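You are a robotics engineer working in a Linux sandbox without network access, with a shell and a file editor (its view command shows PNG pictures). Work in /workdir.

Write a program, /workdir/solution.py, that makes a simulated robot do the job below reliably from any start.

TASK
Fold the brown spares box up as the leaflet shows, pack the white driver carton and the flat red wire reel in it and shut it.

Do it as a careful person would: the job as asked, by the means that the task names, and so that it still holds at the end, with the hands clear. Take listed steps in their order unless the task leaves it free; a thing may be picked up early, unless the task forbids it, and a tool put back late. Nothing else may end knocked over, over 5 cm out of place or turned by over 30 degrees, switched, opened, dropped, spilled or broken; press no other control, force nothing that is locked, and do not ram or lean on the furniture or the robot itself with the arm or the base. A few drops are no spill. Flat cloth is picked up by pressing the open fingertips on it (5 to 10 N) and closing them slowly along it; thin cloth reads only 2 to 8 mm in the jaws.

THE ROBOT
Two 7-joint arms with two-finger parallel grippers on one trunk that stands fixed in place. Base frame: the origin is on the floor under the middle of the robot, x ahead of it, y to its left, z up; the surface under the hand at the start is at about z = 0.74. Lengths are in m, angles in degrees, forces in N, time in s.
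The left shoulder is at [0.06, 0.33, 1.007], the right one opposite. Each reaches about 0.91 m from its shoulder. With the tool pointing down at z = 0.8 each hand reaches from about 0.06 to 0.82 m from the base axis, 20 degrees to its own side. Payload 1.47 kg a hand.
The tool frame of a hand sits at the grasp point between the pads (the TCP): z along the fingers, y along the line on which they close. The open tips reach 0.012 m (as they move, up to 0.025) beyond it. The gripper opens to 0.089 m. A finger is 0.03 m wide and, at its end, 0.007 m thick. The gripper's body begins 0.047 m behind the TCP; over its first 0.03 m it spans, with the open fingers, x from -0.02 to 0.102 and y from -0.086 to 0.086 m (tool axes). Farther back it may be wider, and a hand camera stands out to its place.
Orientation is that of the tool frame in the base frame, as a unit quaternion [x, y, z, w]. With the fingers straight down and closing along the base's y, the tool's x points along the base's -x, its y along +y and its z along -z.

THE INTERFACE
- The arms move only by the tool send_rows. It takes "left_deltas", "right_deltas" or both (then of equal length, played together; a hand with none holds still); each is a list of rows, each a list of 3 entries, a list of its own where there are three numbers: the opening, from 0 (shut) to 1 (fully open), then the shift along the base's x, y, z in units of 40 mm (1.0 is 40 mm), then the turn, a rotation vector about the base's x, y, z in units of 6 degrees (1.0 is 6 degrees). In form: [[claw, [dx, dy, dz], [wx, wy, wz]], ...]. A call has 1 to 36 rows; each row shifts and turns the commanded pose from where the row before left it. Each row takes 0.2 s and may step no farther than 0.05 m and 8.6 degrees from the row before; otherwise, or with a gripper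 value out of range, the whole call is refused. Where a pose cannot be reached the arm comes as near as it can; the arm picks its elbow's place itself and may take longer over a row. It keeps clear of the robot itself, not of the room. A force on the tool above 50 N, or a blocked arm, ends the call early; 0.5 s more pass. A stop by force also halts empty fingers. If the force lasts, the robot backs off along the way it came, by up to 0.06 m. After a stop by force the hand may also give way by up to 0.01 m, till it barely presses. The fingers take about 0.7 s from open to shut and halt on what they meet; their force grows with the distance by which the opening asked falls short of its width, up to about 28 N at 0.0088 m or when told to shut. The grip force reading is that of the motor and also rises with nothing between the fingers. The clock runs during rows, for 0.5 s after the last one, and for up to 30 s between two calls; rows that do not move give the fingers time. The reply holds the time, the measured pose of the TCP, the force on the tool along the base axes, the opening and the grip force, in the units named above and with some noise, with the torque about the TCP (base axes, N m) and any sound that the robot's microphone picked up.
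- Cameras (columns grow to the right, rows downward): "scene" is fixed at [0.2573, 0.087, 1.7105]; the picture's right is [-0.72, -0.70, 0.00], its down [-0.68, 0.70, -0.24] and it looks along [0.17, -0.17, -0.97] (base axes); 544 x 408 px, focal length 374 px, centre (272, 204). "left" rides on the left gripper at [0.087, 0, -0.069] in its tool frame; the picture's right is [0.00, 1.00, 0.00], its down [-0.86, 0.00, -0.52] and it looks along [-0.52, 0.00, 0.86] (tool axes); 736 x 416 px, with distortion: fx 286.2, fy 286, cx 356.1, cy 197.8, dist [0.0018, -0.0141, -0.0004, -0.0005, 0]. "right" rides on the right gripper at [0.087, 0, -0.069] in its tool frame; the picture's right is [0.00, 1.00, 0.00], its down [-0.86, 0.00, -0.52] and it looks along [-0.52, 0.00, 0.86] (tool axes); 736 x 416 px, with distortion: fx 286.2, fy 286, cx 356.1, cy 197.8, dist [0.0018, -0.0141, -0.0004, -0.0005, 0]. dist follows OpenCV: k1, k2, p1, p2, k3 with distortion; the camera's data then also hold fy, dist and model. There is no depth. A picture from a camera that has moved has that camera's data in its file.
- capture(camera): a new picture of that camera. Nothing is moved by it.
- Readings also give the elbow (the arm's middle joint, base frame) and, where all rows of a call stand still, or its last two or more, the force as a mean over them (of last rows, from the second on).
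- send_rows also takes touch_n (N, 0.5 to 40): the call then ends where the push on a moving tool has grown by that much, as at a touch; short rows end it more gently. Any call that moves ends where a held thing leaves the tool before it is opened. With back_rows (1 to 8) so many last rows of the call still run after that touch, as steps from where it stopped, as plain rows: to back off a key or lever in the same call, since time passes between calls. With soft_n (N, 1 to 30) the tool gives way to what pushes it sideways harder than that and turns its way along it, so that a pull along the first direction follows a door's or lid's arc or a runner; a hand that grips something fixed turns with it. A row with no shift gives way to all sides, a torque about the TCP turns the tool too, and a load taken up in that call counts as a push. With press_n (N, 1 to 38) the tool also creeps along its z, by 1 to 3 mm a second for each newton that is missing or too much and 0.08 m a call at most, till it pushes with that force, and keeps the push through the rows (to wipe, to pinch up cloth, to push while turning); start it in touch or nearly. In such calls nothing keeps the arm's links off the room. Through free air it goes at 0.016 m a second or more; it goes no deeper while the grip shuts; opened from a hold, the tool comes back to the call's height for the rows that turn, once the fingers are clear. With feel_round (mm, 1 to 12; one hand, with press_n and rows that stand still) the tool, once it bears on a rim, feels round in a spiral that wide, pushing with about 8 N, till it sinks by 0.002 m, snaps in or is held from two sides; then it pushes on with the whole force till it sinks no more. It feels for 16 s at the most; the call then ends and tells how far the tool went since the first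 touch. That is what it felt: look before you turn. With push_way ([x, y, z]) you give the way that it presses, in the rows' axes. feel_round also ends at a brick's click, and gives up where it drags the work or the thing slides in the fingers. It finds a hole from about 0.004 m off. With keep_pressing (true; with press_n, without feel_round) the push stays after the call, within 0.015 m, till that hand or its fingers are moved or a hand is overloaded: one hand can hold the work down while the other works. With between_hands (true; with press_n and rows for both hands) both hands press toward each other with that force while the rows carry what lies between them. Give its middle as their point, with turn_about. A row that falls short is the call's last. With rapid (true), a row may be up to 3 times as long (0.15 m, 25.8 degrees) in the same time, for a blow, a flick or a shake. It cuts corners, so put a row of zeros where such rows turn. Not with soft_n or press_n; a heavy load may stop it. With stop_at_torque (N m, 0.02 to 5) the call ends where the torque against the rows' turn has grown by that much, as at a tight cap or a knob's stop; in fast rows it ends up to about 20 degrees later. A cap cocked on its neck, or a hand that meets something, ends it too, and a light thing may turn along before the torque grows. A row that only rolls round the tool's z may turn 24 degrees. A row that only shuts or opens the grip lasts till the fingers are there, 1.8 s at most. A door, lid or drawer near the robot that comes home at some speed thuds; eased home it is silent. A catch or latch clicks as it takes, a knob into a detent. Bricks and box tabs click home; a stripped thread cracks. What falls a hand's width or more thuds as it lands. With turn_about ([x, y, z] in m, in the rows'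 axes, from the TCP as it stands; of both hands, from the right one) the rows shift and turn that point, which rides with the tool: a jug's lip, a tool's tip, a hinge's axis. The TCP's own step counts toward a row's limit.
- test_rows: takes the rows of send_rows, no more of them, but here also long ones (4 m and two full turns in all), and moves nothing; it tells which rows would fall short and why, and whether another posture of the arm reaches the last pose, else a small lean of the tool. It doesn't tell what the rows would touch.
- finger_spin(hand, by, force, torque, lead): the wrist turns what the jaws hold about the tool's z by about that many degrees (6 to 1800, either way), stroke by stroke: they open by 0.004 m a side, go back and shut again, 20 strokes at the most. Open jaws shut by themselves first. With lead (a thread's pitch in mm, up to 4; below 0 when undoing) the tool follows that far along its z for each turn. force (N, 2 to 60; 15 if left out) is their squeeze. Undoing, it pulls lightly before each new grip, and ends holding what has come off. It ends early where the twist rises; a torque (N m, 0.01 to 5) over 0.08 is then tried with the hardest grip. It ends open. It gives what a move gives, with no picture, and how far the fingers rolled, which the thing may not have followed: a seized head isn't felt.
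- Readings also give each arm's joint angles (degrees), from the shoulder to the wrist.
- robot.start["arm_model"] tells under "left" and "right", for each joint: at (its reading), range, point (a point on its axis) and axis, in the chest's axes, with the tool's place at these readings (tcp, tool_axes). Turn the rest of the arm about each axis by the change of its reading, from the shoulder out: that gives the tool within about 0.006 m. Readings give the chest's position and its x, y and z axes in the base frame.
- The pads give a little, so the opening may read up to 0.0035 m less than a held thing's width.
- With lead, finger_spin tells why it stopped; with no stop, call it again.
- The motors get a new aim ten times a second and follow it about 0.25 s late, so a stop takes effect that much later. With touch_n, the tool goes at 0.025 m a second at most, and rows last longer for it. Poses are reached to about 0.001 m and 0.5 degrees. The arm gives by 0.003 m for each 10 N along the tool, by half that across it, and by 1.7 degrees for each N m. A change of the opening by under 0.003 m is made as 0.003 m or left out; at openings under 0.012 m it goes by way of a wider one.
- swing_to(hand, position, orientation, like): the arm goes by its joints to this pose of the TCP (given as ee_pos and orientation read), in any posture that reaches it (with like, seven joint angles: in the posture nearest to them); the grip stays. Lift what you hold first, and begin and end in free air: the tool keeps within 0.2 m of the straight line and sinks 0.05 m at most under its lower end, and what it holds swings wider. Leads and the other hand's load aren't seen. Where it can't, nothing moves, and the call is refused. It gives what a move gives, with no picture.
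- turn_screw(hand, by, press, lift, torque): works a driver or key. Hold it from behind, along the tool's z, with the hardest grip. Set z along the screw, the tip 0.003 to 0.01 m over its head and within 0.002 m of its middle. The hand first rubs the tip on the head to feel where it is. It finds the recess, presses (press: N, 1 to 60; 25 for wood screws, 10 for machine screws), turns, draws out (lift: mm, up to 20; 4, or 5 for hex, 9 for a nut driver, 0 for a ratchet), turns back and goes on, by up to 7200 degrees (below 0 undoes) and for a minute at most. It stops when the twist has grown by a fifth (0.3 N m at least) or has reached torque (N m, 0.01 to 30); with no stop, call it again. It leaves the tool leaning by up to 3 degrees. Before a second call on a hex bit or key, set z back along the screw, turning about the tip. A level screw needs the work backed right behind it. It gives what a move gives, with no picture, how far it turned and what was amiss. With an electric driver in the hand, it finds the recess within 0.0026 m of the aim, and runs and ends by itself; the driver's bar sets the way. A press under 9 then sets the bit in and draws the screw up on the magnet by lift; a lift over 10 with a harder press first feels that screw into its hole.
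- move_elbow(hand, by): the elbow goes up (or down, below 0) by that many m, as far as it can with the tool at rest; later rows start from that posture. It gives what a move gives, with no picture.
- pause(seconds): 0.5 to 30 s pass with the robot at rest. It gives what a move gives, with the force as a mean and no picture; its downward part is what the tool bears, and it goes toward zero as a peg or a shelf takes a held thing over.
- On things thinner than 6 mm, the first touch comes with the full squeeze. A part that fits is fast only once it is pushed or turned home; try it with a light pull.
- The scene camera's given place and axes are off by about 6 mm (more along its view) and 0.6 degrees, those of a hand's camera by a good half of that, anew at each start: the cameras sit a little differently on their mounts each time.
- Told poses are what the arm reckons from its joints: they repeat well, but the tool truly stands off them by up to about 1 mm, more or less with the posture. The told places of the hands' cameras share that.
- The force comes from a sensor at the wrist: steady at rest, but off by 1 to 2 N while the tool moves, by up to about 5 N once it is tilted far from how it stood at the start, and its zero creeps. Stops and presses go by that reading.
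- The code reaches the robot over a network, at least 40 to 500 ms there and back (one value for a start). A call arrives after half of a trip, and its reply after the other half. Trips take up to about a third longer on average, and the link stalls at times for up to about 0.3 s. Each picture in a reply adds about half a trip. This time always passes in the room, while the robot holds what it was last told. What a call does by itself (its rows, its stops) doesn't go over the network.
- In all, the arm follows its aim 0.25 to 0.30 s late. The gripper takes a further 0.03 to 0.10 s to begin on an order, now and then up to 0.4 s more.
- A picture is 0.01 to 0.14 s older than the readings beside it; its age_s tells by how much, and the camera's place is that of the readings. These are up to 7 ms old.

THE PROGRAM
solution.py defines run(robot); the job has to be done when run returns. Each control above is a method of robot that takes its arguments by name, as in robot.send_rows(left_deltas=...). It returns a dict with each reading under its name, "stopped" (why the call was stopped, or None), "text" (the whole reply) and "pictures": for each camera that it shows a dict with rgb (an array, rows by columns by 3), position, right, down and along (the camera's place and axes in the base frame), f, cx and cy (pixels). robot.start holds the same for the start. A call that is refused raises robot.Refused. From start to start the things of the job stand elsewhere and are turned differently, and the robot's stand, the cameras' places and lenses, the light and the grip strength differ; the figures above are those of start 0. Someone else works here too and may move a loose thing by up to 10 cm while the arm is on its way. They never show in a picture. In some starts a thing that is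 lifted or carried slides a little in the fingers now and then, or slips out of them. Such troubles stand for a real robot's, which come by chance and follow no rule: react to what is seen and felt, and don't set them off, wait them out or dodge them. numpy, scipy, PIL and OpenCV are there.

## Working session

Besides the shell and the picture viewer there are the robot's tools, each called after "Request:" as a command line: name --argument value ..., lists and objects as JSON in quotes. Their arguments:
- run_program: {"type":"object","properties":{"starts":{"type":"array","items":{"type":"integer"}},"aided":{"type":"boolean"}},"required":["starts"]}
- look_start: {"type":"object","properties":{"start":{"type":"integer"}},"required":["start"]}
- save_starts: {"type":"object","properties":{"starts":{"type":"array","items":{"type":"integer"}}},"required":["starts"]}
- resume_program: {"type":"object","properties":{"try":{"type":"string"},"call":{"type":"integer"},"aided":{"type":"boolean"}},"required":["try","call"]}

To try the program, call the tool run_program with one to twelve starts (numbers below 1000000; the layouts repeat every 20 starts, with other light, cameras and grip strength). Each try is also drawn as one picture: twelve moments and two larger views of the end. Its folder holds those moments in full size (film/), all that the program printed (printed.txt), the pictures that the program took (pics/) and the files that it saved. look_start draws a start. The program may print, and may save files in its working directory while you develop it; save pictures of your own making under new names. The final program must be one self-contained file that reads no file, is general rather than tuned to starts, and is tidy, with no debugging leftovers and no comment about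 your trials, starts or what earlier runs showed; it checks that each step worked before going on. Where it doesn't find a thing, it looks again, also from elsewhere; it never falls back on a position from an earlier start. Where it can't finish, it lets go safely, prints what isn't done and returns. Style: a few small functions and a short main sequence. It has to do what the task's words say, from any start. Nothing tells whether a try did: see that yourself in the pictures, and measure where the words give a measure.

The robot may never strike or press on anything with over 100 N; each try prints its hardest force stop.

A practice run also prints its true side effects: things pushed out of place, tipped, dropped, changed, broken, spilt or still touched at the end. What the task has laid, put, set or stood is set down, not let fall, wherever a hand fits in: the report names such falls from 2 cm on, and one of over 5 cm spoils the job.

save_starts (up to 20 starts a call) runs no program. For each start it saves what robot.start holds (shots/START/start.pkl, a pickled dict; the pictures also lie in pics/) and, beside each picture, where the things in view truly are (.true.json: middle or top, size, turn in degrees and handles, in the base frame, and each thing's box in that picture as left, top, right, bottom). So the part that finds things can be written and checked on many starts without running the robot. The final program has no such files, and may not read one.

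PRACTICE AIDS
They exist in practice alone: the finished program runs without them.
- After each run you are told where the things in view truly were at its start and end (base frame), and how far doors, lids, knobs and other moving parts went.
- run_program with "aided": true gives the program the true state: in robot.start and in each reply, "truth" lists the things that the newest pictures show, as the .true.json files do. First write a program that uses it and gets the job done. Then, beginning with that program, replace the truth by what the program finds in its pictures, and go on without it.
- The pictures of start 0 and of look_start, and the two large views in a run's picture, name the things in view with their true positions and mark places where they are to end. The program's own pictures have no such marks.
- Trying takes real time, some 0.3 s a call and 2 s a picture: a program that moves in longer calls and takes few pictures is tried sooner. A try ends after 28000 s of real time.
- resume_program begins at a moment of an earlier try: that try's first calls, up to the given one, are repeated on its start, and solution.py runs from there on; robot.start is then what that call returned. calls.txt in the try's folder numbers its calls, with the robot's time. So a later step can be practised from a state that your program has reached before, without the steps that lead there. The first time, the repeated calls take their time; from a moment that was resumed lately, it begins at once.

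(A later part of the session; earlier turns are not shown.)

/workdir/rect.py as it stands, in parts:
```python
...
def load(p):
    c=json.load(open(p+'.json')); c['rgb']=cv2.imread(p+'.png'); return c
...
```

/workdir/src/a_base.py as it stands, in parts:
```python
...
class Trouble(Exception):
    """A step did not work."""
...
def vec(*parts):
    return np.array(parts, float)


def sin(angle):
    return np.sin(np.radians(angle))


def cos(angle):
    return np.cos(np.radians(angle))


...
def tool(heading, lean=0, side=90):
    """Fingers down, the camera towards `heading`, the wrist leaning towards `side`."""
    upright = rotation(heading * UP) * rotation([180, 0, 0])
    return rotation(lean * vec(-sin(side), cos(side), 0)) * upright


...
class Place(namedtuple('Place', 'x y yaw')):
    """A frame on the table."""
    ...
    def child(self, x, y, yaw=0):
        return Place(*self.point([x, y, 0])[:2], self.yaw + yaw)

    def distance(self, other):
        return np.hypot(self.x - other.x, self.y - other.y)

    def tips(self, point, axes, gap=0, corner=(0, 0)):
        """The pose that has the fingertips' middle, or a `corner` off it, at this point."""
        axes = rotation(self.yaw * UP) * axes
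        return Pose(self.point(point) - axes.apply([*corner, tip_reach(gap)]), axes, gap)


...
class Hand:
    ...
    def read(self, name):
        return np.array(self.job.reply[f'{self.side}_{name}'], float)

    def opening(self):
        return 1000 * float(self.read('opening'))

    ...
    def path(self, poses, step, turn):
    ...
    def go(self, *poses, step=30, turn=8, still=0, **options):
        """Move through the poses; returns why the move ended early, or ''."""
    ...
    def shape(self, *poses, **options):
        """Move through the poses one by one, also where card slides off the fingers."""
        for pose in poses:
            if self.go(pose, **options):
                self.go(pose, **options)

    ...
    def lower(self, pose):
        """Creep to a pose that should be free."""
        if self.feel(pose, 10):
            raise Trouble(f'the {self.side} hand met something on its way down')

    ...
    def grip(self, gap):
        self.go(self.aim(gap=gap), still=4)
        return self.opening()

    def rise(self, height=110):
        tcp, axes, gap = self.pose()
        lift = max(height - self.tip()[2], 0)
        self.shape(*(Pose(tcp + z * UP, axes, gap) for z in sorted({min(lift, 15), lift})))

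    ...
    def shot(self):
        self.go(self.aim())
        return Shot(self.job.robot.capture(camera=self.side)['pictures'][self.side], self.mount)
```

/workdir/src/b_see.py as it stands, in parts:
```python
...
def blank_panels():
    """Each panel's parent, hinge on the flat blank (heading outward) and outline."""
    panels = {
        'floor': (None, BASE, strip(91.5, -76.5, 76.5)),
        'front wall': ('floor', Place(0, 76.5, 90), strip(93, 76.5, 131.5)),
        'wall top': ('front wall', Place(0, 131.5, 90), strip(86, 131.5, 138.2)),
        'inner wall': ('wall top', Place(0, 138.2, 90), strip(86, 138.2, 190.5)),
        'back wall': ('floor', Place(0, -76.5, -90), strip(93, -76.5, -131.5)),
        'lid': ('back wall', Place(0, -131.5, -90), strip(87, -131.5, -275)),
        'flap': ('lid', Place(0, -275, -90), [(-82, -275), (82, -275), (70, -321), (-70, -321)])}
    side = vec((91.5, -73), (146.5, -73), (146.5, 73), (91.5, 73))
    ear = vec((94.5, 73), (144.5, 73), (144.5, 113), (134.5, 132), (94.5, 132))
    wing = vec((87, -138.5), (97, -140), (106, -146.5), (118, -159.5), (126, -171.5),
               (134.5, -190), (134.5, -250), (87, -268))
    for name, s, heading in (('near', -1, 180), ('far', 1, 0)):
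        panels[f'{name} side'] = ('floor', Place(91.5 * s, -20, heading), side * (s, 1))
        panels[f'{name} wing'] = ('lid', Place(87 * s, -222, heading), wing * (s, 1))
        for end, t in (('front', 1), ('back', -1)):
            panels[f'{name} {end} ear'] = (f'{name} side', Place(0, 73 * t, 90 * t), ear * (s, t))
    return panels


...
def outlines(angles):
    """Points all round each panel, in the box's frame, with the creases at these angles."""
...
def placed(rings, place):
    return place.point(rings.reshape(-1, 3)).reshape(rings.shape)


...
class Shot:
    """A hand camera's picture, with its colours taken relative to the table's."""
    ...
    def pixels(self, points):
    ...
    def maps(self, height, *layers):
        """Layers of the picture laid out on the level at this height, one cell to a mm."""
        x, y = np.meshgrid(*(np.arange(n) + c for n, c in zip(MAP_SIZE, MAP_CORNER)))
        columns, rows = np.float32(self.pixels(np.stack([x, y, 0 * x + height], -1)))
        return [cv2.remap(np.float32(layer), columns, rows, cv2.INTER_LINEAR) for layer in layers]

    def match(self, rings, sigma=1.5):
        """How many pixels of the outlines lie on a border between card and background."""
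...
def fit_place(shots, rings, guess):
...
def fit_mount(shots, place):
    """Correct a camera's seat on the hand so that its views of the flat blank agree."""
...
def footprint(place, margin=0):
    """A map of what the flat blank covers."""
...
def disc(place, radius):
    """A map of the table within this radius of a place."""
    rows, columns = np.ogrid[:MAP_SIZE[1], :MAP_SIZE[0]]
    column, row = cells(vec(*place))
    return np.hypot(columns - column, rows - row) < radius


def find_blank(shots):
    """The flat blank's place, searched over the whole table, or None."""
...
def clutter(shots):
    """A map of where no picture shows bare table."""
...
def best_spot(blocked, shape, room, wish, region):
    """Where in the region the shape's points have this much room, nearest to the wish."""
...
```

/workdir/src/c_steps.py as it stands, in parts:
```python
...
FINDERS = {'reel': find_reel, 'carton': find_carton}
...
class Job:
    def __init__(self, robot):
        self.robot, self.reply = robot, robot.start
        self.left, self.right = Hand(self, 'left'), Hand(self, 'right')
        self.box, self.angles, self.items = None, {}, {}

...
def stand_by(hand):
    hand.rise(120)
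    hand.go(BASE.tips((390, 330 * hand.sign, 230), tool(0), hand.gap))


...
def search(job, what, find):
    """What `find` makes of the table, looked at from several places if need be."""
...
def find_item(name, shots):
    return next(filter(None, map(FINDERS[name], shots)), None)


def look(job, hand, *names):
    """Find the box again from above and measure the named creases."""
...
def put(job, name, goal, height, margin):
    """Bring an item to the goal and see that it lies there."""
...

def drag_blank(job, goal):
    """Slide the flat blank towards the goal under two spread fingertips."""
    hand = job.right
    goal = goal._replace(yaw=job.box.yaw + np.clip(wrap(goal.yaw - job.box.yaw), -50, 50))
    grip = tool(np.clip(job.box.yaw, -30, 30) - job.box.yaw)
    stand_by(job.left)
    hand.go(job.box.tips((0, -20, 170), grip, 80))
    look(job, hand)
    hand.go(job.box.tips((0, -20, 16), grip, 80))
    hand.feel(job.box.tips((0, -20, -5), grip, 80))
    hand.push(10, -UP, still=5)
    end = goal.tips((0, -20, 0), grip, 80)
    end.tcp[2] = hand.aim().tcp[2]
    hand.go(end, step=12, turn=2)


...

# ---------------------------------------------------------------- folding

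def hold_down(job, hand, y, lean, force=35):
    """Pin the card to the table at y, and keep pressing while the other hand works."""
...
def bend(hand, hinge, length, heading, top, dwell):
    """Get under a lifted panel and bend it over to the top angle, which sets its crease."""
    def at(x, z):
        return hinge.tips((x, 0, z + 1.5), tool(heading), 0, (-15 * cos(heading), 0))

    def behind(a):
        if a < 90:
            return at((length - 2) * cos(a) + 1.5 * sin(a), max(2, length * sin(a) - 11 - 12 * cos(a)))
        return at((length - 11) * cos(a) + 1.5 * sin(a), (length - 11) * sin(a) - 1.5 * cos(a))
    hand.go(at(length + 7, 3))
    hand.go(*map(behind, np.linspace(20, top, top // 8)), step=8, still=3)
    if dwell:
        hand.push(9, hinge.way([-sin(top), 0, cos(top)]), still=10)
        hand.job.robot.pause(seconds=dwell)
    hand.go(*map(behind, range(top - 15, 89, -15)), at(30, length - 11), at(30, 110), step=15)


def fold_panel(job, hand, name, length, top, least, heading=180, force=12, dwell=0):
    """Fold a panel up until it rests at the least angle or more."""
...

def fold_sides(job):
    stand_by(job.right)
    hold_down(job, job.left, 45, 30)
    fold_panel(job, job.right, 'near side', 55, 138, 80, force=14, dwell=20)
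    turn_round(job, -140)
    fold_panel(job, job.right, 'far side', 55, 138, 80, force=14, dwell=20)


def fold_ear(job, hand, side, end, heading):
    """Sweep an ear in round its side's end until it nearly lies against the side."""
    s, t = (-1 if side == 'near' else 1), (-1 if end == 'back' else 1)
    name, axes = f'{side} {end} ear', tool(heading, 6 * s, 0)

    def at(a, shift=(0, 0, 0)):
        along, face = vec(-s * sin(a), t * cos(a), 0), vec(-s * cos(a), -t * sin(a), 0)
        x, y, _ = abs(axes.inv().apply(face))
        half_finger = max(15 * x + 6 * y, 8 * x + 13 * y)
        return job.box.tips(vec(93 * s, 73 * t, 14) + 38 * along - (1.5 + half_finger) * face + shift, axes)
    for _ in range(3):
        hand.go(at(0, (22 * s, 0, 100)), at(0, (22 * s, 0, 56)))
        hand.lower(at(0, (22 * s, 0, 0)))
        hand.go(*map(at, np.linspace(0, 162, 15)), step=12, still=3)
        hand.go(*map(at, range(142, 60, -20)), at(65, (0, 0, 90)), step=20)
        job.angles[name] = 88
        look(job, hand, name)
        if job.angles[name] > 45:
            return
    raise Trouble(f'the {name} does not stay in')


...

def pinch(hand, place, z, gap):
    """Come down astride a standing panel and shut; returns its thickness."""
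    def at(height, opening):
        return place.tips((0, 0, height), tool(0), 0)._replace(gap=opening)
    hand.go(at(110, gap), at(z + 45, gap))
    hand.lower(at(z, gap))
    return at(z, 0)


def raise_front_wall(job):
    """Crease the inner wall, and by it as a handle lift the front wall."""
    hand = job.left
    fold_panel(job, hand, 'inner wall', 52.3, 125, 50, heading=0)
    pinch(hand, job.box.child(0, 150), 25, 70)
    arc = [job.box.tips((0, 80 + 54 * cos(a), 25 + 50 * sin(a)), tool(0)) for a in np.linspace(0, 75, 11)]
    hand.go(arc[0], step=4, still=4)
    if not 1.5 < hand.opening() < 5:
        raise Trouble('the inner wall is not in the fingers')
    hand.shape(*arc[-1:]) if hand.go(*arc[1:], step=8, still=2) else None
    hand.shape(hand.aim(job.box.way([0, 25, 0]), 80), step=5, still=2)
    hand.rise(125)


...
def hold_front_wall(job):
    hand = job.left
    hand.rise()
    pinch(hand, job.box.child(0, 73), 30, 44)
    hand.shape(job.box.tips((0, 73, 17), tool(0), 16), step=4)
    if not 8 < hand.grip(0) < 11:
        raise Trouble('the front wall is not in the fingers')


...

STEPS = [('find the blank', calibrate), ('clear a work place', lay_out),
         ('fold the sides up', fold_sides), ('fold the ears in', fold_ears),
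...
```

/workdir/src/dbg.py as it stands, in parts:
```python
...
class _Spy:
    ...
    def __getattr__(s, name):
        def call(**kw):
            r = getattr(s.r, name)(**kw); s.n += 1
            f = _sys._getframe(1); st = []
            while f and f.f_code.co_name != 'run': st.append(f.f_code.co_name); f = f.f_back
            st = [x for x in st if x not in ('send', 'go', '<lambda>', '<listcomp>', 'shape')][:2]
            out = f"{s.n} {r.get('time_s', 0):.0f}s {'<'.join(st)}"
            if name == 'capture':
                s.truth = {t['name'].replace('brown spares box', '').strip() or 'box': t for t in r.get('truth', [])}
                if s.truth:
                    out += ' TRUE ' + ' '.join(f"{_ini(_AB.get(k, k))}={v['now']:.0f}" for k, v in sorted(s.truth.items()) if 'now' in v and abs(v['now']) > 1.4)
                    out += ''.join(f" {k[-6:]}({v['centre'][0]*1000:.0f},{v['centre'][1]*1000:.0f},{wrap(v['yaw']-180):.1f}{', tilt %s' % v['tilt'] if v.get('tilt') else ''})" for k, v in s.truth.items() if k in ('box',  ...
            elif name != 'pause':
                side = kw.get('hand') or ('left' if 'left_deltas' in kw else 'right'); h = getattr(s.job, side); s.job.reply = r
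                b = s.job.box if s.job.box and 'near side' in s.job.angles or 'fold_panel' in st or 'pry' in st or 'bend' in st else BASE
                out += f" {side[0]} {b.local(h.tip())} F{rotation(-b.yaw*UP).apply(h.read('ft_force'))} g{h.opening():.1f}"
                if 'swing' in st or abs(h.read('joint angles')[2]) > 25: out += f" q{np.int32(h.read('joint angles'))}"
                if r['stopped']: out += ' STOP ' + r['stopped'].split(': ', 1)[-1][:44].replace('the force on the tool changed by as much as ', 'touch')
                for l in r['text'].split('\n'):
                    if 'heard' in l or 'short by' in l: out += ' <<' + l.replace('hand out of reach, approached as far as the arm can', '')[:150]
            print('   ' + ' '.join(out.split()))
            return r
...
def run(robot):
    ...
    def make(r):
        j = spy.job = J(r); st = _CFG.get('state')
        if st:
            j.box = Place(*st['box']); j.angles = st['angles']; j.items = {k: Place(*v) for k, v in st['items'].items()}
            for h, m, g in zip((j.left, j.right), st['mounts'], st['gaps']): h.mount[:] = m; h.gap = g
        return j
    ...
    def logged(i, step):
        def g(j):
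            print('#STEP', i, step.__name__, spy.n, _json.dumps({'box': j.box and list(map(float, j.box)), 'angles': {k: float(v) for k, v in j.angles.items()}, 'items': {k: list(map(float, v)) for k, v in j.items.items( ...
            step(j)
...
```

```bash
cd /workdir; ./lg l '\*|TRUE|STEP|Stop|<<|STOP' 60; ./lg l 'drag' 9
```

```text
== runs/036_start11
* fit_mount (402.3,-113.7,-25.4) [-0.1  1.3 -0.7 -0.9 -3.4 -1.1]
#STEP 1 lay_out 33
43 0s shot<survey TRUE box(402,-114,-25.0) carton(301,177,165.0) e reel(415,142,90.0)
45 0s shot<survey TRUE box(402,-114,-25.0) carton(301,177,165.0) e reel(415,142,90.0)
* fit_place (403.9,-112.9,-25.3) 1384
* best_spot (388.0,52.0,0.0)
* best_spot (315.0,461.0,0.0)
51 0s shot<sight TRUE box(402,-114,-25.0) carton(301,177,165.0) e reel(415,142,90.0)
* sight reel (417.0,141.0,-17.1)
60 93s feel<carry l [315.6 460.8 3.9] F[0.1 0.1 0.6] g52.0 q[ 9 -9 -40 165 -16 21 -16] STOP touch
66 0s shot<sight TRUE box(402,-114,-25.0) carton(301,177,165.0) e reel(313,461,107.0)
* sight reel (315.0,460.0,0.0)
* best_spot (371.0,357.0,0.0)
70 0s shot<sight TRUE box(402,-114,-25.0) carton(301,177,165.0) e reel(313,461,107.0)
* sight carton (302.9,175.7,-15.1)
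79 122s feel<carry l [370.8 356.1 4.9] F[0.6 0. 0.6] g51.2 STOP touch
85 0s shot<sight TRUE box(402,-114,-25.0) carton(369,356,-180.0) e reel(313,461,107.0)
* sight carton (371.5,355.2,0.0)
95 0s shot<survey TRUE box(402,-114,-25.0) carton(369,356,-180.0) e reel(313,461,107.0)
97 0s shot<survey TRUE box(402,-114,-25.0) carton(369,356,-180.0) e reel(313,461,107.0)
* fit_place (404.1,-113.0,-25.3) 1398
103 0s shot<look TRUE box(402,-114,-25.0) carton(369,356,-180.0) e reel(313,461,107.0)
* fit_place (403.2,-113.3,-25.4) 899
105 157s feel<drag_blank r [ 394.5 -131.6 4.6] F[-0.5 -0.3 0.2] g80.3 STOP touch
112 169s rise<survey r [387.2 30.3 17.6] F[ 0.1 -0.3 -0.1] g79.6 STOP the held thing left the tool; the commanded
118 0s shot<survey TRUE box(399,6,-15.0) carton(369,356,-180.0) e reel(313,461,107.0)
120 0s shot<survey TRUE box(399,6,-15.0) carton(369,356,-180.0) e reel(313,461,107.0)
* fit_place (401.1,6.6,-14.7) 1367
126 0s shot<look TRUE box(399,6,-15.0) carton(369,356,-180.0) e reel(313,461,107.0)
* fit_place (400.2,6.5,-14.8) 883
128 192s feel<drag_blank r [395.6 -12.5 4.8] F[0.6 0.3 1.1] g80.1 STOP touch
135 203s rise<survey r [387.3 29.8 16.2] F[-0.1 -0.2 -0.3] g79.6 STOP the held thing left the tool; the commanded
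141 0s shot<survey TRUE box(395,38,-8.0) carton(369,356,-180.0) e reel(313,461,107.0)
143 0s shot<survey TRUE box(395,38,-8.0) carton(369,356,-180.0) e reel(313,461,107.0)
* fit_place (396.4,38.8,-8.2) 1371
149 0s shot<look TRUE box(395,38,-8.0) carton(369,356,-180.0) e reel(313,461,107.0)
* fit_place (395.9,39.0,-8.4) 909
151 226s feel<drag_blank r [394.2 19.7 4.6] F[1. 0.2 2. ] g77.5 STOP touch
153 231s drag_blank<lay_out r [388.5 30.2 4.4] F[-0.2 0. 3. ] g77.5 STOP the held thing left the tool; the commanded
163 0s shot<survey TRUE box(392,46,-6.0) carton(369,356,-180.0) e reel(313,461,107.0)
165 0s shot<survey TRUE box(392,46,-6.0) carton(369,356,-180.0) e reel(313,461,107.0)
* fit_place (394.0,46.3,-6.0) 1386
171 0s shot<look TRUE box(392,46,-6.0) carton(369,356,-180.0) e reel(313,461,107.0)
* fit_place (393.3,46.6,-6.1) 899
173 259s feel<drag_blank r [390.9 27.5 4.8] F[-0.2 -0.8 0.8] g79.6 STOP touch
180 271s rise<survey r [387.2 30.3 15.8] F[-0.4 -0.1 -0.4] g79.6 STOP the held thing left the tool; the commanded
186 0s shot<survey TRUE box(392,47,-5.0) carton(369,356,-180.0) e reel(313,461,107.0)
188 0s shot<survey TRUE box(392,47,-5.0) carton(369,356,-180.0) e reel(313,461,107.0)
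* fit_place (393.5,48.0,-5.2) 1373
194 0s shot<look TRUE box(392,47,-5.0) carton(369,356,-180.0) e reel(313,461,107.0)
* fit_place (393.2,48.7,-5.4) 886
196 296s feel<drag_blank r [391.5 29.3 4.9] F[ 0.5 -0.5 0.6] g80.3 STOP touch
203 307s rise<survey r [386.7 30.3 16.1] F[-0.2 -0.3 0.1] g79.3 STOP the held thing left the tool; the commanded
209 0s shot<survey TRUE box(392,48,-5.0) carton(369,356,-180.0) e reel(313,461,107.0)
211 0s shot<survey TRUE box(392,48,-5.0) carton(369,356,-180.0) e reel(313,461,107.0)
* fit_place (393.9,48.5,-5.1) 1387
217 0s shot<look TRUE box(392,48,-5.0) carton(369,356,-180.0) e reel(313,461,107.0)
* fit_place (393.3,48.7,-5.3) 904
219 331s feel<drag_blank r [392. 28.6 4.7] F[ 0.3 -0.6 0.8] g80.3 STOP touch
Stopped: the blank could not be laid out. Not done: clear a work place.
== runs/036_start11
196 296s feel<drag_blank r [391.5 29.3 4.9] F[ 0.5 -0.5 0.6] g80.3 STOP touch
197 298s push<drag_blank r [391.6 30.1 4.4] F[-2.1 -1.4 9.7] g81.9
198 300s drag_blank<lay_out r [389.5 30.7 4.5] F[-0.6 -3.1 10.2] g81.1
213 322s stand_by<drag_blank l [390.4 329.8 229.8] F[-0.2 0.1 0.1] g0.0
214 325s drag_blank<lay_out r [392.1 27.7 170.4] F[ 0.1 -0.3 -0.1] g80.3
218 329s drag_blank<lay_out r [391.7 29.4 16.2] F[0.1 0. 0. ] g80.3
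219 331s feel<drag_blank r [392. 28.6 4.7] F[ 0.3 -0.6 0.8] g80.3 STOP touch
220 333s push<drag_blank r [392.1 29.6 4.5] F[-2.3 -1.7 9.7] g81.6
221 335s drag_blank<lay_out r [390.2 30.8 4.5] F[ 0.9 -2.1 8.4] g81.1
```

View /workdir/runs/036_start11/film.png

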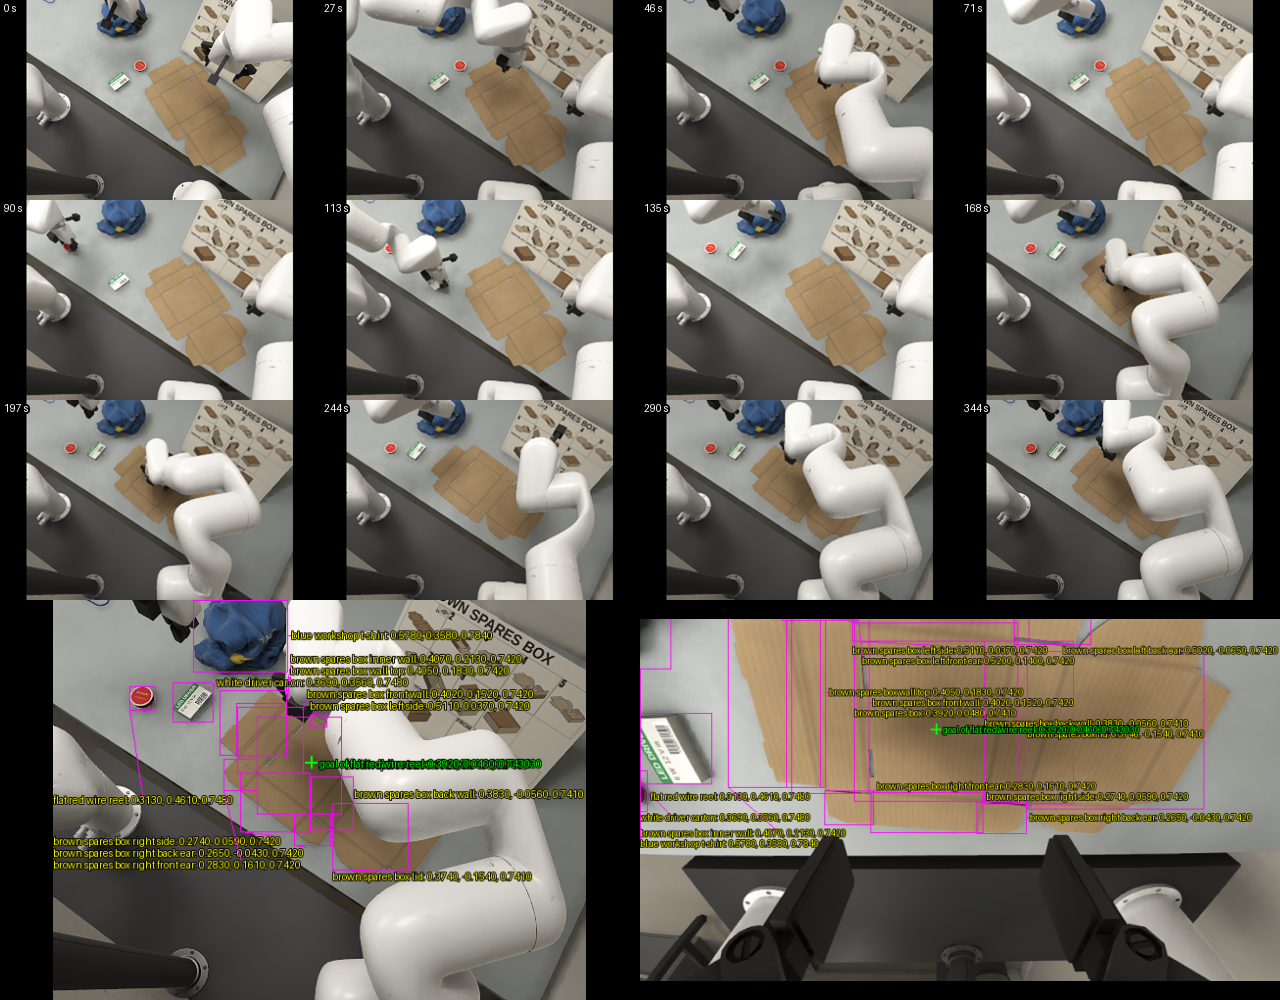

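```bash
cd /workdir; ./lg l '^(10[4-9]|11[0-2]|129|130|152|153) |fit_mount|^[0-9] |^[12][0-9] ' 50
```

```text
== runs/036_start11
1 1s rise<survey l [425.5 182. 281.6] F[ 0.1 -0.2 -0.5] g88.9
2 2s rise<survey l [425.4 181.9 299.4] F[ 0.4 0.2 -0.1] g88.9
3 7s swing<survey l [434.3 179.6 320.7] F[-0.4 0.5 -0.5] g88.9 q[ 29 -36 0 142 -19 48 37]
4 9s grip<survey l [440.4 179.7 309.9] F[-0.3 0.5 -0.6] g0.0
5 10s rise<survey r [ 424.3 -186.8 303.9] F[-0.5 0. -0.3] g88.9 q[ 82 -29 -48 119 -21 81 -138]
6 14s swing<survey r [ 433.9 -180. 320.7] F[-0.4 -0.2 -0.5] g88.9 q[ 28 -36 0 142 -18 48 37]
7 17s grip<survey r [ 440. -179.9 310.1] F[-0.4 -0.3 -0.3] g0.0
8 18s shot<survey l [440.4 179.7 309.8] F[ 0.1 0.6 -0.6] g0.0
9 0s shot<survey TRUE box(402,-114,-25.0) carton(301,177,165.0) e reel(415,142,90.0)
10 19s shot<survey r [ 440. -179.9 310.1] F[-0.3 -0.3 -0.2] g0.0
11 0s shot<survey TRUE box(402,-114,-25.0) carton(301,177,165.0) e reel(415,142,90.0)
12 21s rise<stand_by r [ 440. -179.9 310.1] F[-0.2 -0.1 -0.4] g0.0
13 23s stand_by<calibrate r [ 389.9 -330.3 230.4] F[-0.2 0.2 -0.2] g0.0
14 26s calibrate<g l [422.1 -70.4 190.3] F[ 0.1 -0.1 0.4] g0.0
15 27s shot<calibrate l [421.9 -69.8 189.9] F[-0.1 -0.1 -0.2] g0.0
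16 0s shot<calibrate TRUE box(402,-114,-25.0) carton(301,177,165.0) e reel(415,142,90.0)
17 29s calibrate<g l [422.2 70. 189.8] F[ 0.3 0.3 -0.5] g0.0
18 30s shot<calibrate l [422.2 69.8 189.9] F[ 0.4 0.1 -0.3] g0.0
19 0s shot<calibrate TRUE box(402,-114,-25.0) carton(301,177,165.0) e reel(415,142,90.0)
20 33s calibrate<g l [421.9 20.2 189.7] F[ 0.3 0. -0.3] g0.0
21 34s shot<calibrate l [421.9 20.5 189.8] F[ 0.3 0. -0.3] g0.0
22 0s shot<calibrate TRUE box(402,-114,-25.0) carton(301,177,165.0) e reel(415,142,90.0)
* fit_mount (403.7,-113.9,-25.3) [ 3.7 -1.1 -3.9 -0.6 -0.4 -2.7]
23 37s rise<stand_by l [421.9 20.5 189.8] F[ 0.4 0. -0.2] g0.0
24 40s stand_by<calibrate l [389.6 330. 229.1] F[ 0.1 -0.1 -0.2] g0.0
25 42s calibrate<g r [ 369.6 -247.9 189.6] F[-0.4 -0.1 -0.1] g0.0
26 43s shot<calibrate r [ 369.6 -248.2 189.7] F[-0.2 -0.1 -0.3] g0.0
27 0s shot<calibrate TRUE box(402,-114,-25.0) carton(301,177,165.0) e reel(415,142,90.0)
28 45s calibrate<g r [ 370.1 -106.8 189.9] F[-0.2 -0.1 -0.3] g0.0
29 46s shot<calibrate r [ 370.2 -107.3 189.9] F[-0.3 -0.1 -0.5] g0.0
* fit_mount (402.3,-113.7,-25.4) [-0.1  1.3 -0.7 -0.9 -3.4 -1.1]
104 155s drag_blank<lay_out r [ 394.8 -131.4 15.7] F[ 0.3 0. -0.3] g80.3
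105 157s feel<drag_blank r [ 394.5 -131.6 4.6] F[-0.5 -0.3 0.2] g80.3 STOP touch
106 159s push<drag_blank r [ 395. -131. 4.2] F[-2.3 -1.9 10.1] g81.1
107 163s drag_blank<lay_out r [388.1 30.2 4.3] F[-0.4 -3.9 10.1] g81.6
108 164s rise<survey l [389.3 329.2 245.3] F[ 0.2 0. -0.3] g0.0
109 165s rise<survey l [389.6 329.8 300.9] F[ 0. 0.3 -0.4] g0.0
110 166s swing<survey l [440.2 179.8 309.7] F[-0.3 0.3 -1.1] g0.0 q[ 29 -36 0 142 -18 49 37]
111 168s grip<survey l [440. 179.9 310.1] F[-0.1 0.5 -0.9] g0.0
112 169s rise<survey r [387.2 30.3 17.6] F[ 0.1 -0.3 -0.1] g79.6 STOP the held thing left the tool; the commanded
129 194s push<drag_blank r [395.7 -11.7 4.3] F[-1.5 -1.9 10.1] g81.6
130 196s drag_blank<lay_out r [389.2 30.1 4.1] F[ 1. -3.7 9.3] g81.6
152 228s push<drag_blank r [393.9 19.7 4.4] F[-0.8 -1.4 10.2] g78.8
153 231s drag_blank<lay_out r [388.5 30.2 4.4] F[-0.2 0. 3. ] g77.5 STOP the held thing left the tool; the commanded
```

```bash
cd /workdir; python3 - <<'E'
import re
s=open('src/c_steps.py').read()
a=s.index('def drag_blank'); b=s.index('# ---------------------------------------------------------------- folding')
s=s[:a]+'''def clear_place(job):
    """Choose a place where both hands have room round the blank, and set the items aside."""
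    for _ in range(4):
        job.box, shots = search(job, 'blank', find_blank)
        for name in FINDERS:
            job.items[name] = find_item(name, shots) or search(job, name, lambda s: find_item(name, s))[0]
        blocked = clutter(shots) & ~np.bool_(footprint(job.box, 14))
        for place in job.items.values():
            blocked &= ~disc(place, 68)
        job.goal = goal = job.goal or best_spot(
            blocked, outlines({})[:, ::5].reshape(-1, 3), 42,
            Place(job.box.x, 330 - 0.7 * job.box.x, 0), ((360, 520), (-80, 70)))
        in_way = [name for name, place in job.items.items() if place.y < goal.y + 285]
        if not in_way:
            return
        stand_by(job.right)
        for name in in_way:
            other, = (place for key, place in job.items.items() if key != name)
            spot = best_spot(blocked | disc(other, 40), np.zeros((1, 3)), 75,
                             Place(goal.x - 70, goal.y + (420 if name == 'reel' else 300), 0),
                             ((320, 480), (goal.y + 305, 600)))
            put(job, name, spot, 26, 15)
    raise Trouble('the items are still in the way')


'''+s[b:]
s=s.replace("self.box, self.angles, self.items = None, {}, {}","self.box, self.goal, self.angles, self.items = None, None, {}, {}")
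s=s.replace("('clear a work place', lay_out)","('clear a work place', clear_place)")
a=s.index('def fold_sides'); b=s.index('def fold_ear(')
s=s[:a]+'''def straddle(hand, place, z, gap):
    """Come down with the open fingers either side of a standing panel."""
    def at(height):
        return place.tips((0, 0, height), tool(0))._replace(gap=gap)
    hand.go(at(110), at(z + 45))
    hand.lower(at(z))


def pinch(hand, place, z, name):
    hand.shape(place.tips((0, 0, z), tool(0)), step=4, still=4)
    if not 1.5 < hand.opening() < 5:
        raise Trouble(f'the {name} is not in the fingers')


def slide_blank(job):
    """Take the blank by its near side and slide it to the work place."""
    hand = job.right
    stand_by(job.left)
    hand.go(job.box.tips((-60, 0, 170), tool(90)))
    look(job, hand)
    straddle(hand, job.box.child(-95, 0, 90), 15, 50)
    pinch(hand, job.box.child(-91.5, 0, 90), 15, 'near side')
    hand.go(job.goal.tips((-91.5, 0, 15), tool(90)), step=12, turn=3, still=2)
    hand.grip(40)
    job.box = job.goal
    hand.rise()
    hand.go(job.box.tips((0, -80, 170), tool(90)))
    look(job, hand)
    if job.box.distance(job.goal) > 15:
        raise Trouble('the blank did not come along')


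def fold_sides(job):
    stand_by(job.right)
    hold_down(job, job.left, 62, 30)
    fold_panel(job, job.right, 'near side', 55, 138, 80, force=14, dwell=20)
    slide_blank(job)
    job.right.go(job.box.tips((80, -130, 170), tool(180)))
    hold_down(job, job.left, 62, 30)
    fold_panel(job, job.right, 'far side', 55, 138, 80, force=14, dwell=20)


'''+s[b:]
a=s.index('def pinch(hand, place, z, gap)'); b=s.index('def raise_front_wall')
s=s[:a]+s[b:]
s=s.replace('''    pinch(hand, job.box.child(0, 150), 25, 70)
    arc = [job.box.tips((0, 80 + 54 * cos(a), 25 + 50 * sin(a)), tool(0)) for a in np.linspace(0, 75, 11)]
    hand.go(arc[0], step=4, still=4)
    if not 1.5 < hand.opening() < 5:
        raise Trouble('the inner wall is not in the fingers')
    hand.shape(*arc[-1:]) if hand.go(*arc[1:], step=8, still=2) else None
''','''    straddle(hand, job.box.child(0, 150), 25, 70)
    pinch(hand, job.box.child(0, 134), 25, 'inner wall')
    hand.go(*(job.box.tips((0, 80 + 54 * cos(a), 25 + 50 * sin(a)), tool(0))
              for a in np.linspace(7.5, 75, 10)), step=8, still=2)
''')
s=s.replace("pinch(hand, job.box.child(0, 73), 30, 44)","straddle(hand, job.box.child(0, 73), 30, 44)")
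s=s.replace('''    hand = job.right
    pinch(hand, job.box.child(0, -292), 18, 60)
    hand.go(job.box.tips((0, -275, 18), tool(0)), step=4, still=4)
    if not 1.5 < hand.opening() < 5:
        raise Trouble('the flap is not in the fingers')
''','''    straddle(job.right, job.box.child(0, -292), 18, 60)
    pinch(job.right, job.box.child(0, -275), 18, 'flap')
''')
s=s.replace("""    hand.go(*map(behind, np.linspace(20, top, top // 8)), step=8, still=3)""","""    hand.go(*map(behind, np.linspace(20, top, top // 8)), step=8, still=3)""")
open('src/c_steps.py','w').write(s)
s=open('src/b_see.py').read()
s=s.replace("Place(91.5 * s, -20, heading)","Place(91.5 * s, 20, heading)")
open('src/b_see.py','w').write(s)
s=open('src/dbg.py').read()
s=s.replace("j.box = Place(*st['box']);","j.box = Place(*st['box']); j.goal = st['goal'] and Place(*st['goal']);")
s=s.replace("{'box': j.box and","{'goal': j.goal and list(map(float, j.goal)), 'box': j.box and")
s=s.replace("abs(h.read('joint angles')[2]) > 25","np.abs(h.read('elbow')[1]) > 0.46")
s=s.replace("""f"{s.n} {r.get('time_s', 0):.0f}s {'<'.join(st)}\"""","""f"{s.n} {'<'.join(st)}\"""")
open('src/dbg.py','w').write(s)
E
./bd 4
```

```text
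(no output)
```

Request:
run_program --starts '[5]' --aided true

```text
start 5: the program ran to its end; ended at 153 s after 106 calls; force stops 1, the hardest at 50 N; side effects: none; picture: runs/037_start5/film.png
truly, at the start (base frame, m): brown spares box middle [0.4, -0.166, 0.741], turned -177.0 degrees; white driver carton middle [0.301, 0.095, 0.748], turned 130.0 degrees; brown spares box inside top [0.4, -0.168, 0.743], turned -177.0 degrees; flat red wire reel middle [0.426, 0.161, 0.748], turned -89.0 degrees; brown spares box back wall middle [0.406, -0.27, 0.741], turned to -0.0 degrees (shut 90.0, open 0.0); brown spares box inner wall middle [0.391, -0.001, 0.741], turned to -0.0 degrees (shut 90.0, open 0.0); blue workshop t-shirt middle [0.578, 0.358, 0.784], its own corners (two of the hem, then the upper outer ends) [[0.672, 0.366, 0.744], [0.568, 0.339, 0.742], [0.658, 0.487, 0.752], [0.647, 0.298, 0.741]], the middle of its top edge [0.467, 0.39, 0.744], 12% lying open; brown spares box right back ear middle [0.287, -0.275, 0.741], turned to 0.0 degrees (shut 90.0, open 0.0); brown spares box left back ear middle [0.525, -0.262, 0.741], turned to 0.0 degrees (shut 90.0, open 0.0); brown spares box right side middle [0.281, -0.172, 0.741], turned to -0.0 degrees (shut 90.0, open 0.0); brown spares box left side middle [0.519, -0.159, 0.741], turned to -0.0 degrees (shut 90.0, open 0.0); brown spares box wall top middle [0.393, -0.031, 0.741], turned to -0.0 degrees (shut 90.0, open 0.0); brown spares box lid middle [0.412, -0.369, 0.741], turned to 0.0 degrees (shut 90.0, open 0.0); brown spares box front wall middle [0.395, -0.062, 0.741], turned to -0.0 degrees (shut 90.0, open 0.0); brown spares box right lid wing middle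 [0.304, -0.378, 0.741], turned to 0.0 degrees (shut 90.0, open 0.0); brown spares box left lid wing middle [0.52, -0.366, 0.741], turned to 0.0 degrees (shut 90.0, open 0.0)
truly, at the end (base frame, m): brown spares box middle [0.403, -0.169, 0.742], turned -177.0 degrees; white driver carton middle [0.322, 0.237, 0.748], turned 180.0 degrees; brown spares box inside top [0.403, -0.171, 0.743], turned -177.0 degrees; flat red wire reel middle [0.322, 0.354, 0.748], turned -89.0 degrees; brown spares box front wall middle [0.397, -0.065, 0.742], turned to 0.0 degrees (shut 90.0, open 0.0); brown spares box wall top middle [0.396, -0.034, 0.742], turned to -0.0 degrees (shut 90.0, open 0.0); brown spares box inner wall middle [0.394, -0.004, 0.742], turned to -0.0 degrees (shut 90.0, open 0.0); brown spares box right front ear middle [0.278, -0.073, 0.742], turned to 0.0 degrees (shut 90.0, open 0.0); brown spares box left front ear middle [0.516, -0.06, 0.742], turned to 0.0 degrees (shut 90.0, open 0.0); brown spares box lid middle [0.413, -0.372, 0.741], turned to 0.0 degrees (shut 90.0, open 0.0); brown spares box back wall middle [0.408, -0.273, 0.742], turned to -0.0 degrees (shut 90.0, open 0.0); brown spares box right side middle [0.284, -0.175, 0.742], turned to 0.1 degrees (shut 90.0, open 0.0); brown spares box left side middle [0.522, -0.163, 0.742], turned to 0.1 degrees (shut 90.0, open 0.0); brown spares box right lid wing middle [0.306, -0.381, 0.742], turned to 0.0 degrees (shut 90.0, open 0.0); brown spares box right back ear middle [0.289, -0.278, 0.742], turned to -0.0 degrees (shut 90.0, open 0.0); brown spares box left lid wing middle [0.521, -0.37, 0.742], turned to 0.0 degrees (shut 90.0, open 0.0)
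truly, parts that move: brown spares box back wall turns from 90 (shut) to 0 (open) degrees: -0 at the start, -0 to -0 on the way, -0 at the end; brown spares box inner wall turns from 90 (shut) to 0 (open) degrees: -0 at the start, -0 to -0 on the way, -0 at the end; brown spares box right back ear turns from 90 (shut) to 0 (open) degrees: 0 at the start, 0 to 0 on the way, -0 at the end; brown spares box left back ear turns from 90 (shut) to 0 (open) degrees: 0 at the start, 0 to 0 on the way, -0 at the end; brown spares box right side turns from 90 (shut) to 0 (open) degrees: -0 at the start, -0 to 0.1 on the way, 0.1 at the end; brown spares box left side turns from 90 (shut) to 0 (open) degrees: -0 at the start, -0 to 0.1 on the way, 0.1 at the end; brown spares box wall top turns from 90 (shut) to 0 (open) degrees: -0 at the start, -0 to -0 on the way, -0 at the end; brown spares box lid turns from 90 (shut) to 0 (open) degrees: 0 at the start, 0 to 0 on the way, 0 at the end
```

```bash
cd /workdir; ./lg l '\*|TRUE|STEP|Stop|<<|STOP|push' 100 | sed 's/ carton.*//'
```

```text
== runs/037_start5
#STEP 0 calibrate 0
8 shot<survey TRUE box(400,-166,3.0)
10 shot<survey TRUE box(400,-166,3.0)
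* fit_place (399.7,-167.2,3.0) 1030
15 shot<calibrate TRUE box(400,-166,3.0)
18 shot<calibrate TRUE box(400,-166,3.0)
21 shot<calibrate TRUE box(400,-166,3.0)
* fit_place (399.9,-166.4,3.2) 1255
* fit_mount (398.2,-163.2,3.1) [ 4.   0.9 -1.6  2.2  0.  -1. ]
26 shot<calibrate TRUE box(400,-166,3.0)
29 shot<calibrate TRUE box(400,-166,3.0)
32 shot<calibrate TRUE box(400,-166,3.0)
* fit_place (398.1,-171.4,3.2) 1053
* fit_mount (401.4,-165.3,3.4) [  1.1   3.4 -11.3   2.8  -4.    2.6]
#STEP 1 clear_place 32
42 shot<survey TRUE box(400,-166,3.0)
44 shot<survey TRUE box(400,-166,3.0)
* fit_place (399.7,-165.4,3.4) 1161
* best_spot (380.0,-68.0,0.0)
* best_spot (320.0,353.0,0.0)
50 shot<sight TRUE box(400,-166,3.0)
* sight reel (424.0,161.0,0.0)
59 feel<carry l [321. 353.7 4. ] F[0. 0. 0.6] g52.1 STOP touch
65 shot<sight TRUE box(400,-166,3.0)
* sight reel (321.0,354.0,0.0)
* best_spot (320.0,237.0,0.0)
69 shot<sight TRUE box(400,-166,3.0)
* sight
78 feel<carry l [319.9 236.8 3.4] F[-0.1 0.2 0.7] g51.1 STOP touch
84 shot<sight TRUE box(400,-166,3.0)
* sight
94 shot<survey TRUE box(400,-166,3.0)
96 shot<survey TRUE box(400,-166,3.0)
* fit_place (399.6,-165.4,3.4) 1158
#STEP 2 fold_sides 96
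100 feel<hold_down l [ 396.2 -103.3 5.3] F[-0.4 0.8 0.2] g0.0 STOP touch
101 push<hold_down l [ 398.1 -105.5 5.2] F[-0.5 0.5 1.8] g0.0 STOP the force on the tool passed its limit at 50
Stopped: the left arm ran into something. Not done: fold the sides up, fold the ears in, fold the front wall.
```

```bash
cd /workdir; cat > tmp/h.py <<'E'
import json,glob,os
exec(open('/workdir/src/a_base.py').read()+open('/workdir/src/b_see.py').read())
np.set_printoptions(precision=1,suppress=True,linewidth=200)
def pic(run,n):
    f=glob.glob(f'/workdir/runs/{run}*/pics/{n:03d}_*.png')[0]; c=json.load(open(f[:-4]+'.json')); c['rgb']=cv2.imread(f)[:,:,::-1].copy(); return c
def pics(run): return sorted(int(os.path.basename(f).split('_')[0]) for f in glob.glob(f'/workdir/runs/{run}*/pics/*.png'))
def draw(shot,rings):
    im=shot.picture['rgb'][:,:,::-1].copy(); x,y=shot.pixels(rings)
    for a,b in zip(x,y): cv2.polylines(im,[np.int32(np.c_[a,b]*16)],False,(255,0,0),1,cv2.LINE_AA,4)
    return im
def top(m): return np.ascontiguousarray(np.swapaxes(m,0,1)[::-1,::-1])
E
cat > tmp/t2.py <<'E'
from tmp.h import *
print(pics('037'))
sh=[Shot(pic('037',n),np.zeros(6)) for n in pics('037')[8:10]]
out=[]
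for s in sh:
    out.append(top(np.uint8(np.stack(s.maps(0,*s.picture['rgb'].transpose(2,0,1)[::-1]),-1))))
c=clutter(sh); o=np.maximum(out[0],out[1]); o[top(c)]//=2; o[top(c),2]+=120
cv2.imwrite('tmp/m.png',cv2.resize(np.vstack([np.hstack(out),np.hstack([o,o*0])]),None,fx=.6,fy=.6,interpolation=cv2.INTER_AREA))
E
python3 tmp/t2.py
```

```text
[0, 0, 0, 10, 12, 19, 22, 26, 32, 35, 39, 51, 53, 61, 79, 84, 102, 114, 116]
```

View /workdir/tmp/m.png

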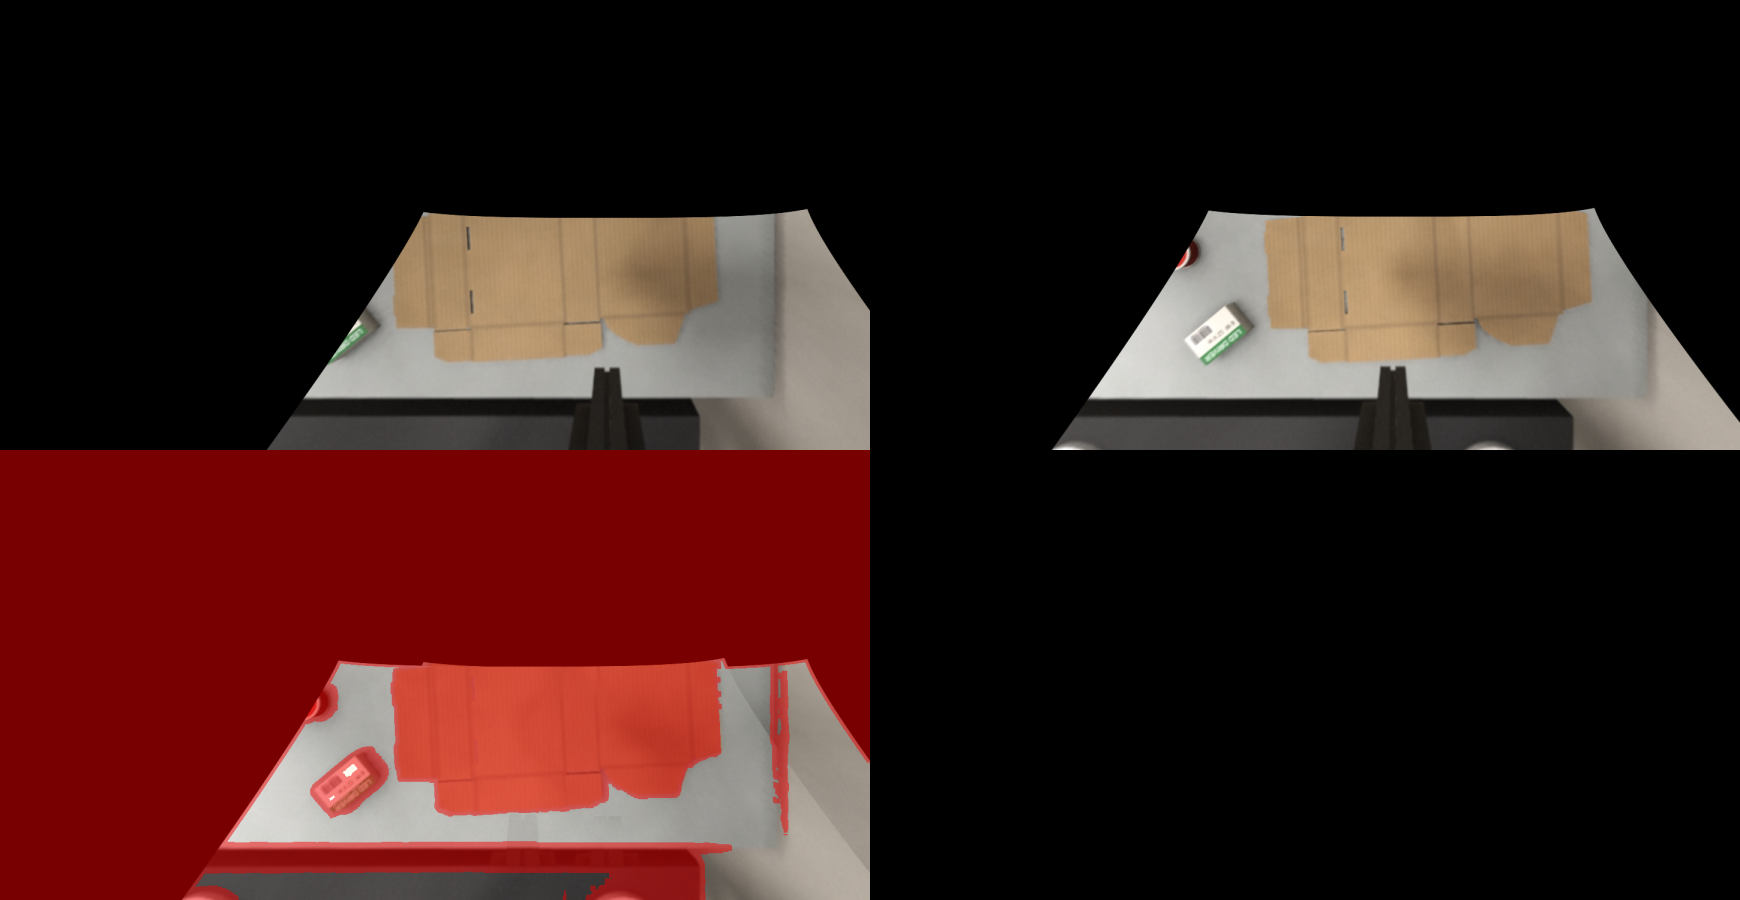

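```bash
cd /workdir; sed -i "s/pics('037')\[8:10\]/(51,53)/; s/np.vstack(\[np.hstack(out),np.hstack(\[o,o\*0\])\]),None,fx=.6,fy=.6/np.vstack([out[1],o]),None,fx=.7,fy=.7/" tmp/t2.py; python3 tmp/t2.py
```

```text
[0, 0, 0, 10, 12, 19, 22, 26, 32, 35, 39, 51, 53, 61, 79, 84, 102, 114, 116]
```

View /workdir/tmp/m.png

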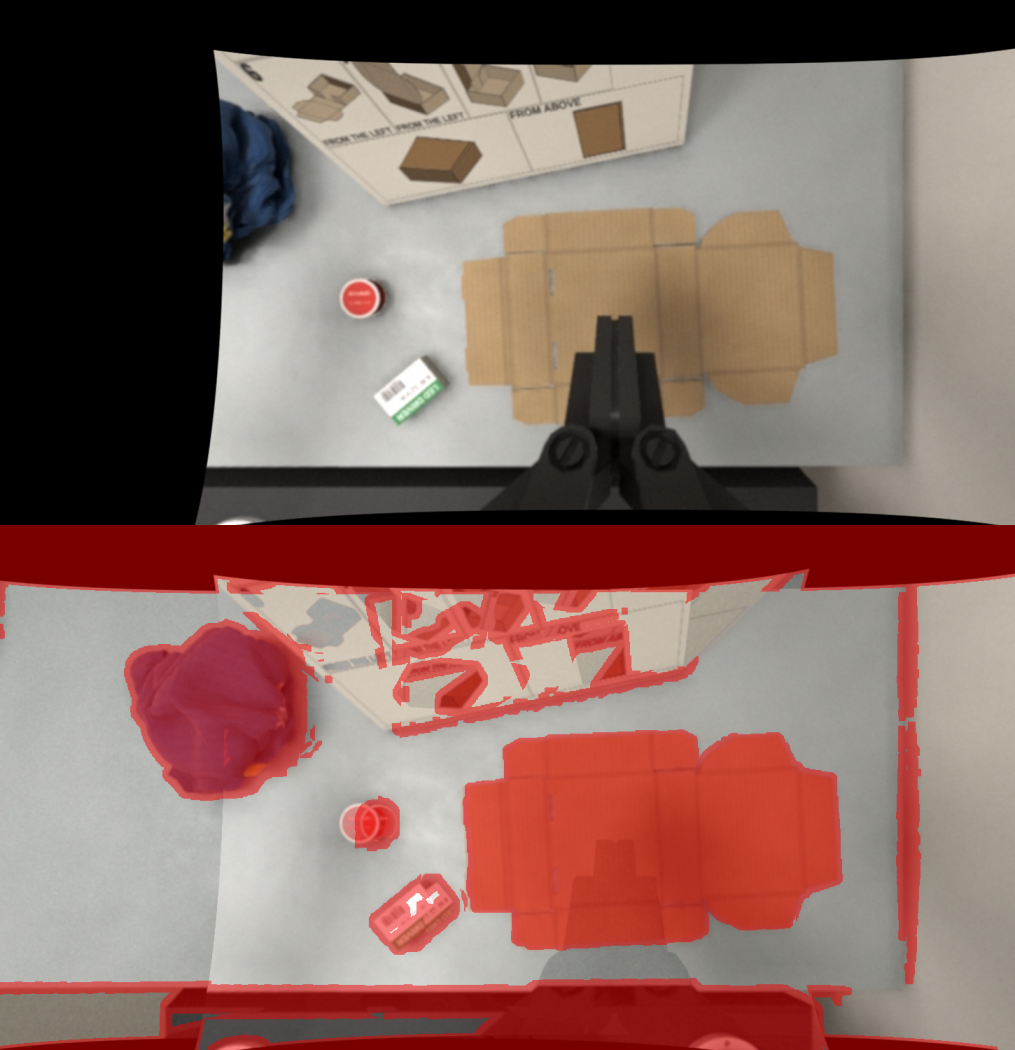

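```bash
cd /workdir; cat > tmp/t3.py <<'E'
from tmp.h import *
rings=outlines({}); T=Place(400,-166,3); ims=[]
for ns in ((19,22,26),(32,35,39)):
    m=np.zeros(6); sh=[Shot(pic('037',n),m) for n in ns]
    print([vec(*fit_place([s],rings,T)[0]) for s in sh])
    p=fit_mount(sh,find_blank(sh)); print(vec(*p),m*[1,1,1,10,10,10],[round(s.match(placed(rings,p))) for s in sh],[(vec(*f[0]),round(f[1])) for f in (fit_place([s],rings,p) for s in sh)])
    ims+=[draw(s,placed(rings,p)) for s in sh]
    p=fit_mount(sh,T); print(vec(*p),m*[1,1,1,10,10,10],[round(s.match(placed(rings,p))) for s in sh])
cv2.imwrite('tmp/m.png',np.hstack([np.vstack(ims[:3]),np.vstack(ims[3:])]))
E
python3 tmp/t3.py | sed 's/array//g'
```

```text
[([ 399. , -167.3,    3.2]), ([ 399.2, -167.1,    3.2]), ([ 402.3, -162.4,    3. ])]
[ 398.2 -163.2    3.1] [ 4.   0.9 -1.6  2.2  0.  -1. ] [565, 464, 615] [(([ 398.2, -163.2,    3.1]), 565), (([ 398.1, -162.8,    3.2]), 467), (([ 398.1, -163.2,    2.9]), 620)]
[ 398.3 -163.2    3.1] [ 3.7  0.4 -1.4  1.6  0.3 -0.5] [562, 464, 614]
[([ 399.7, -171.5,    3.2]), ([ 398.7, -176.4,    3.2]), ([ 396.9, -168.1,    3.3])]
[ 401.4 -165.3    3.4] [  1.1   3.4 -11.3   2.8  -4.    2.6] [656, 723, 631] [(([ 401.4, -165.4,    3.4]), 656), (([ 401.1, -165. ,    3.5]), 725), (([ 401.4, -165. ,    3.4]), 633)]
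[ 401.7 -165.3    3. ] [ -0.5   1.9 -11.7   0.4  -0.8   0. ] [643, 719, 627]
```

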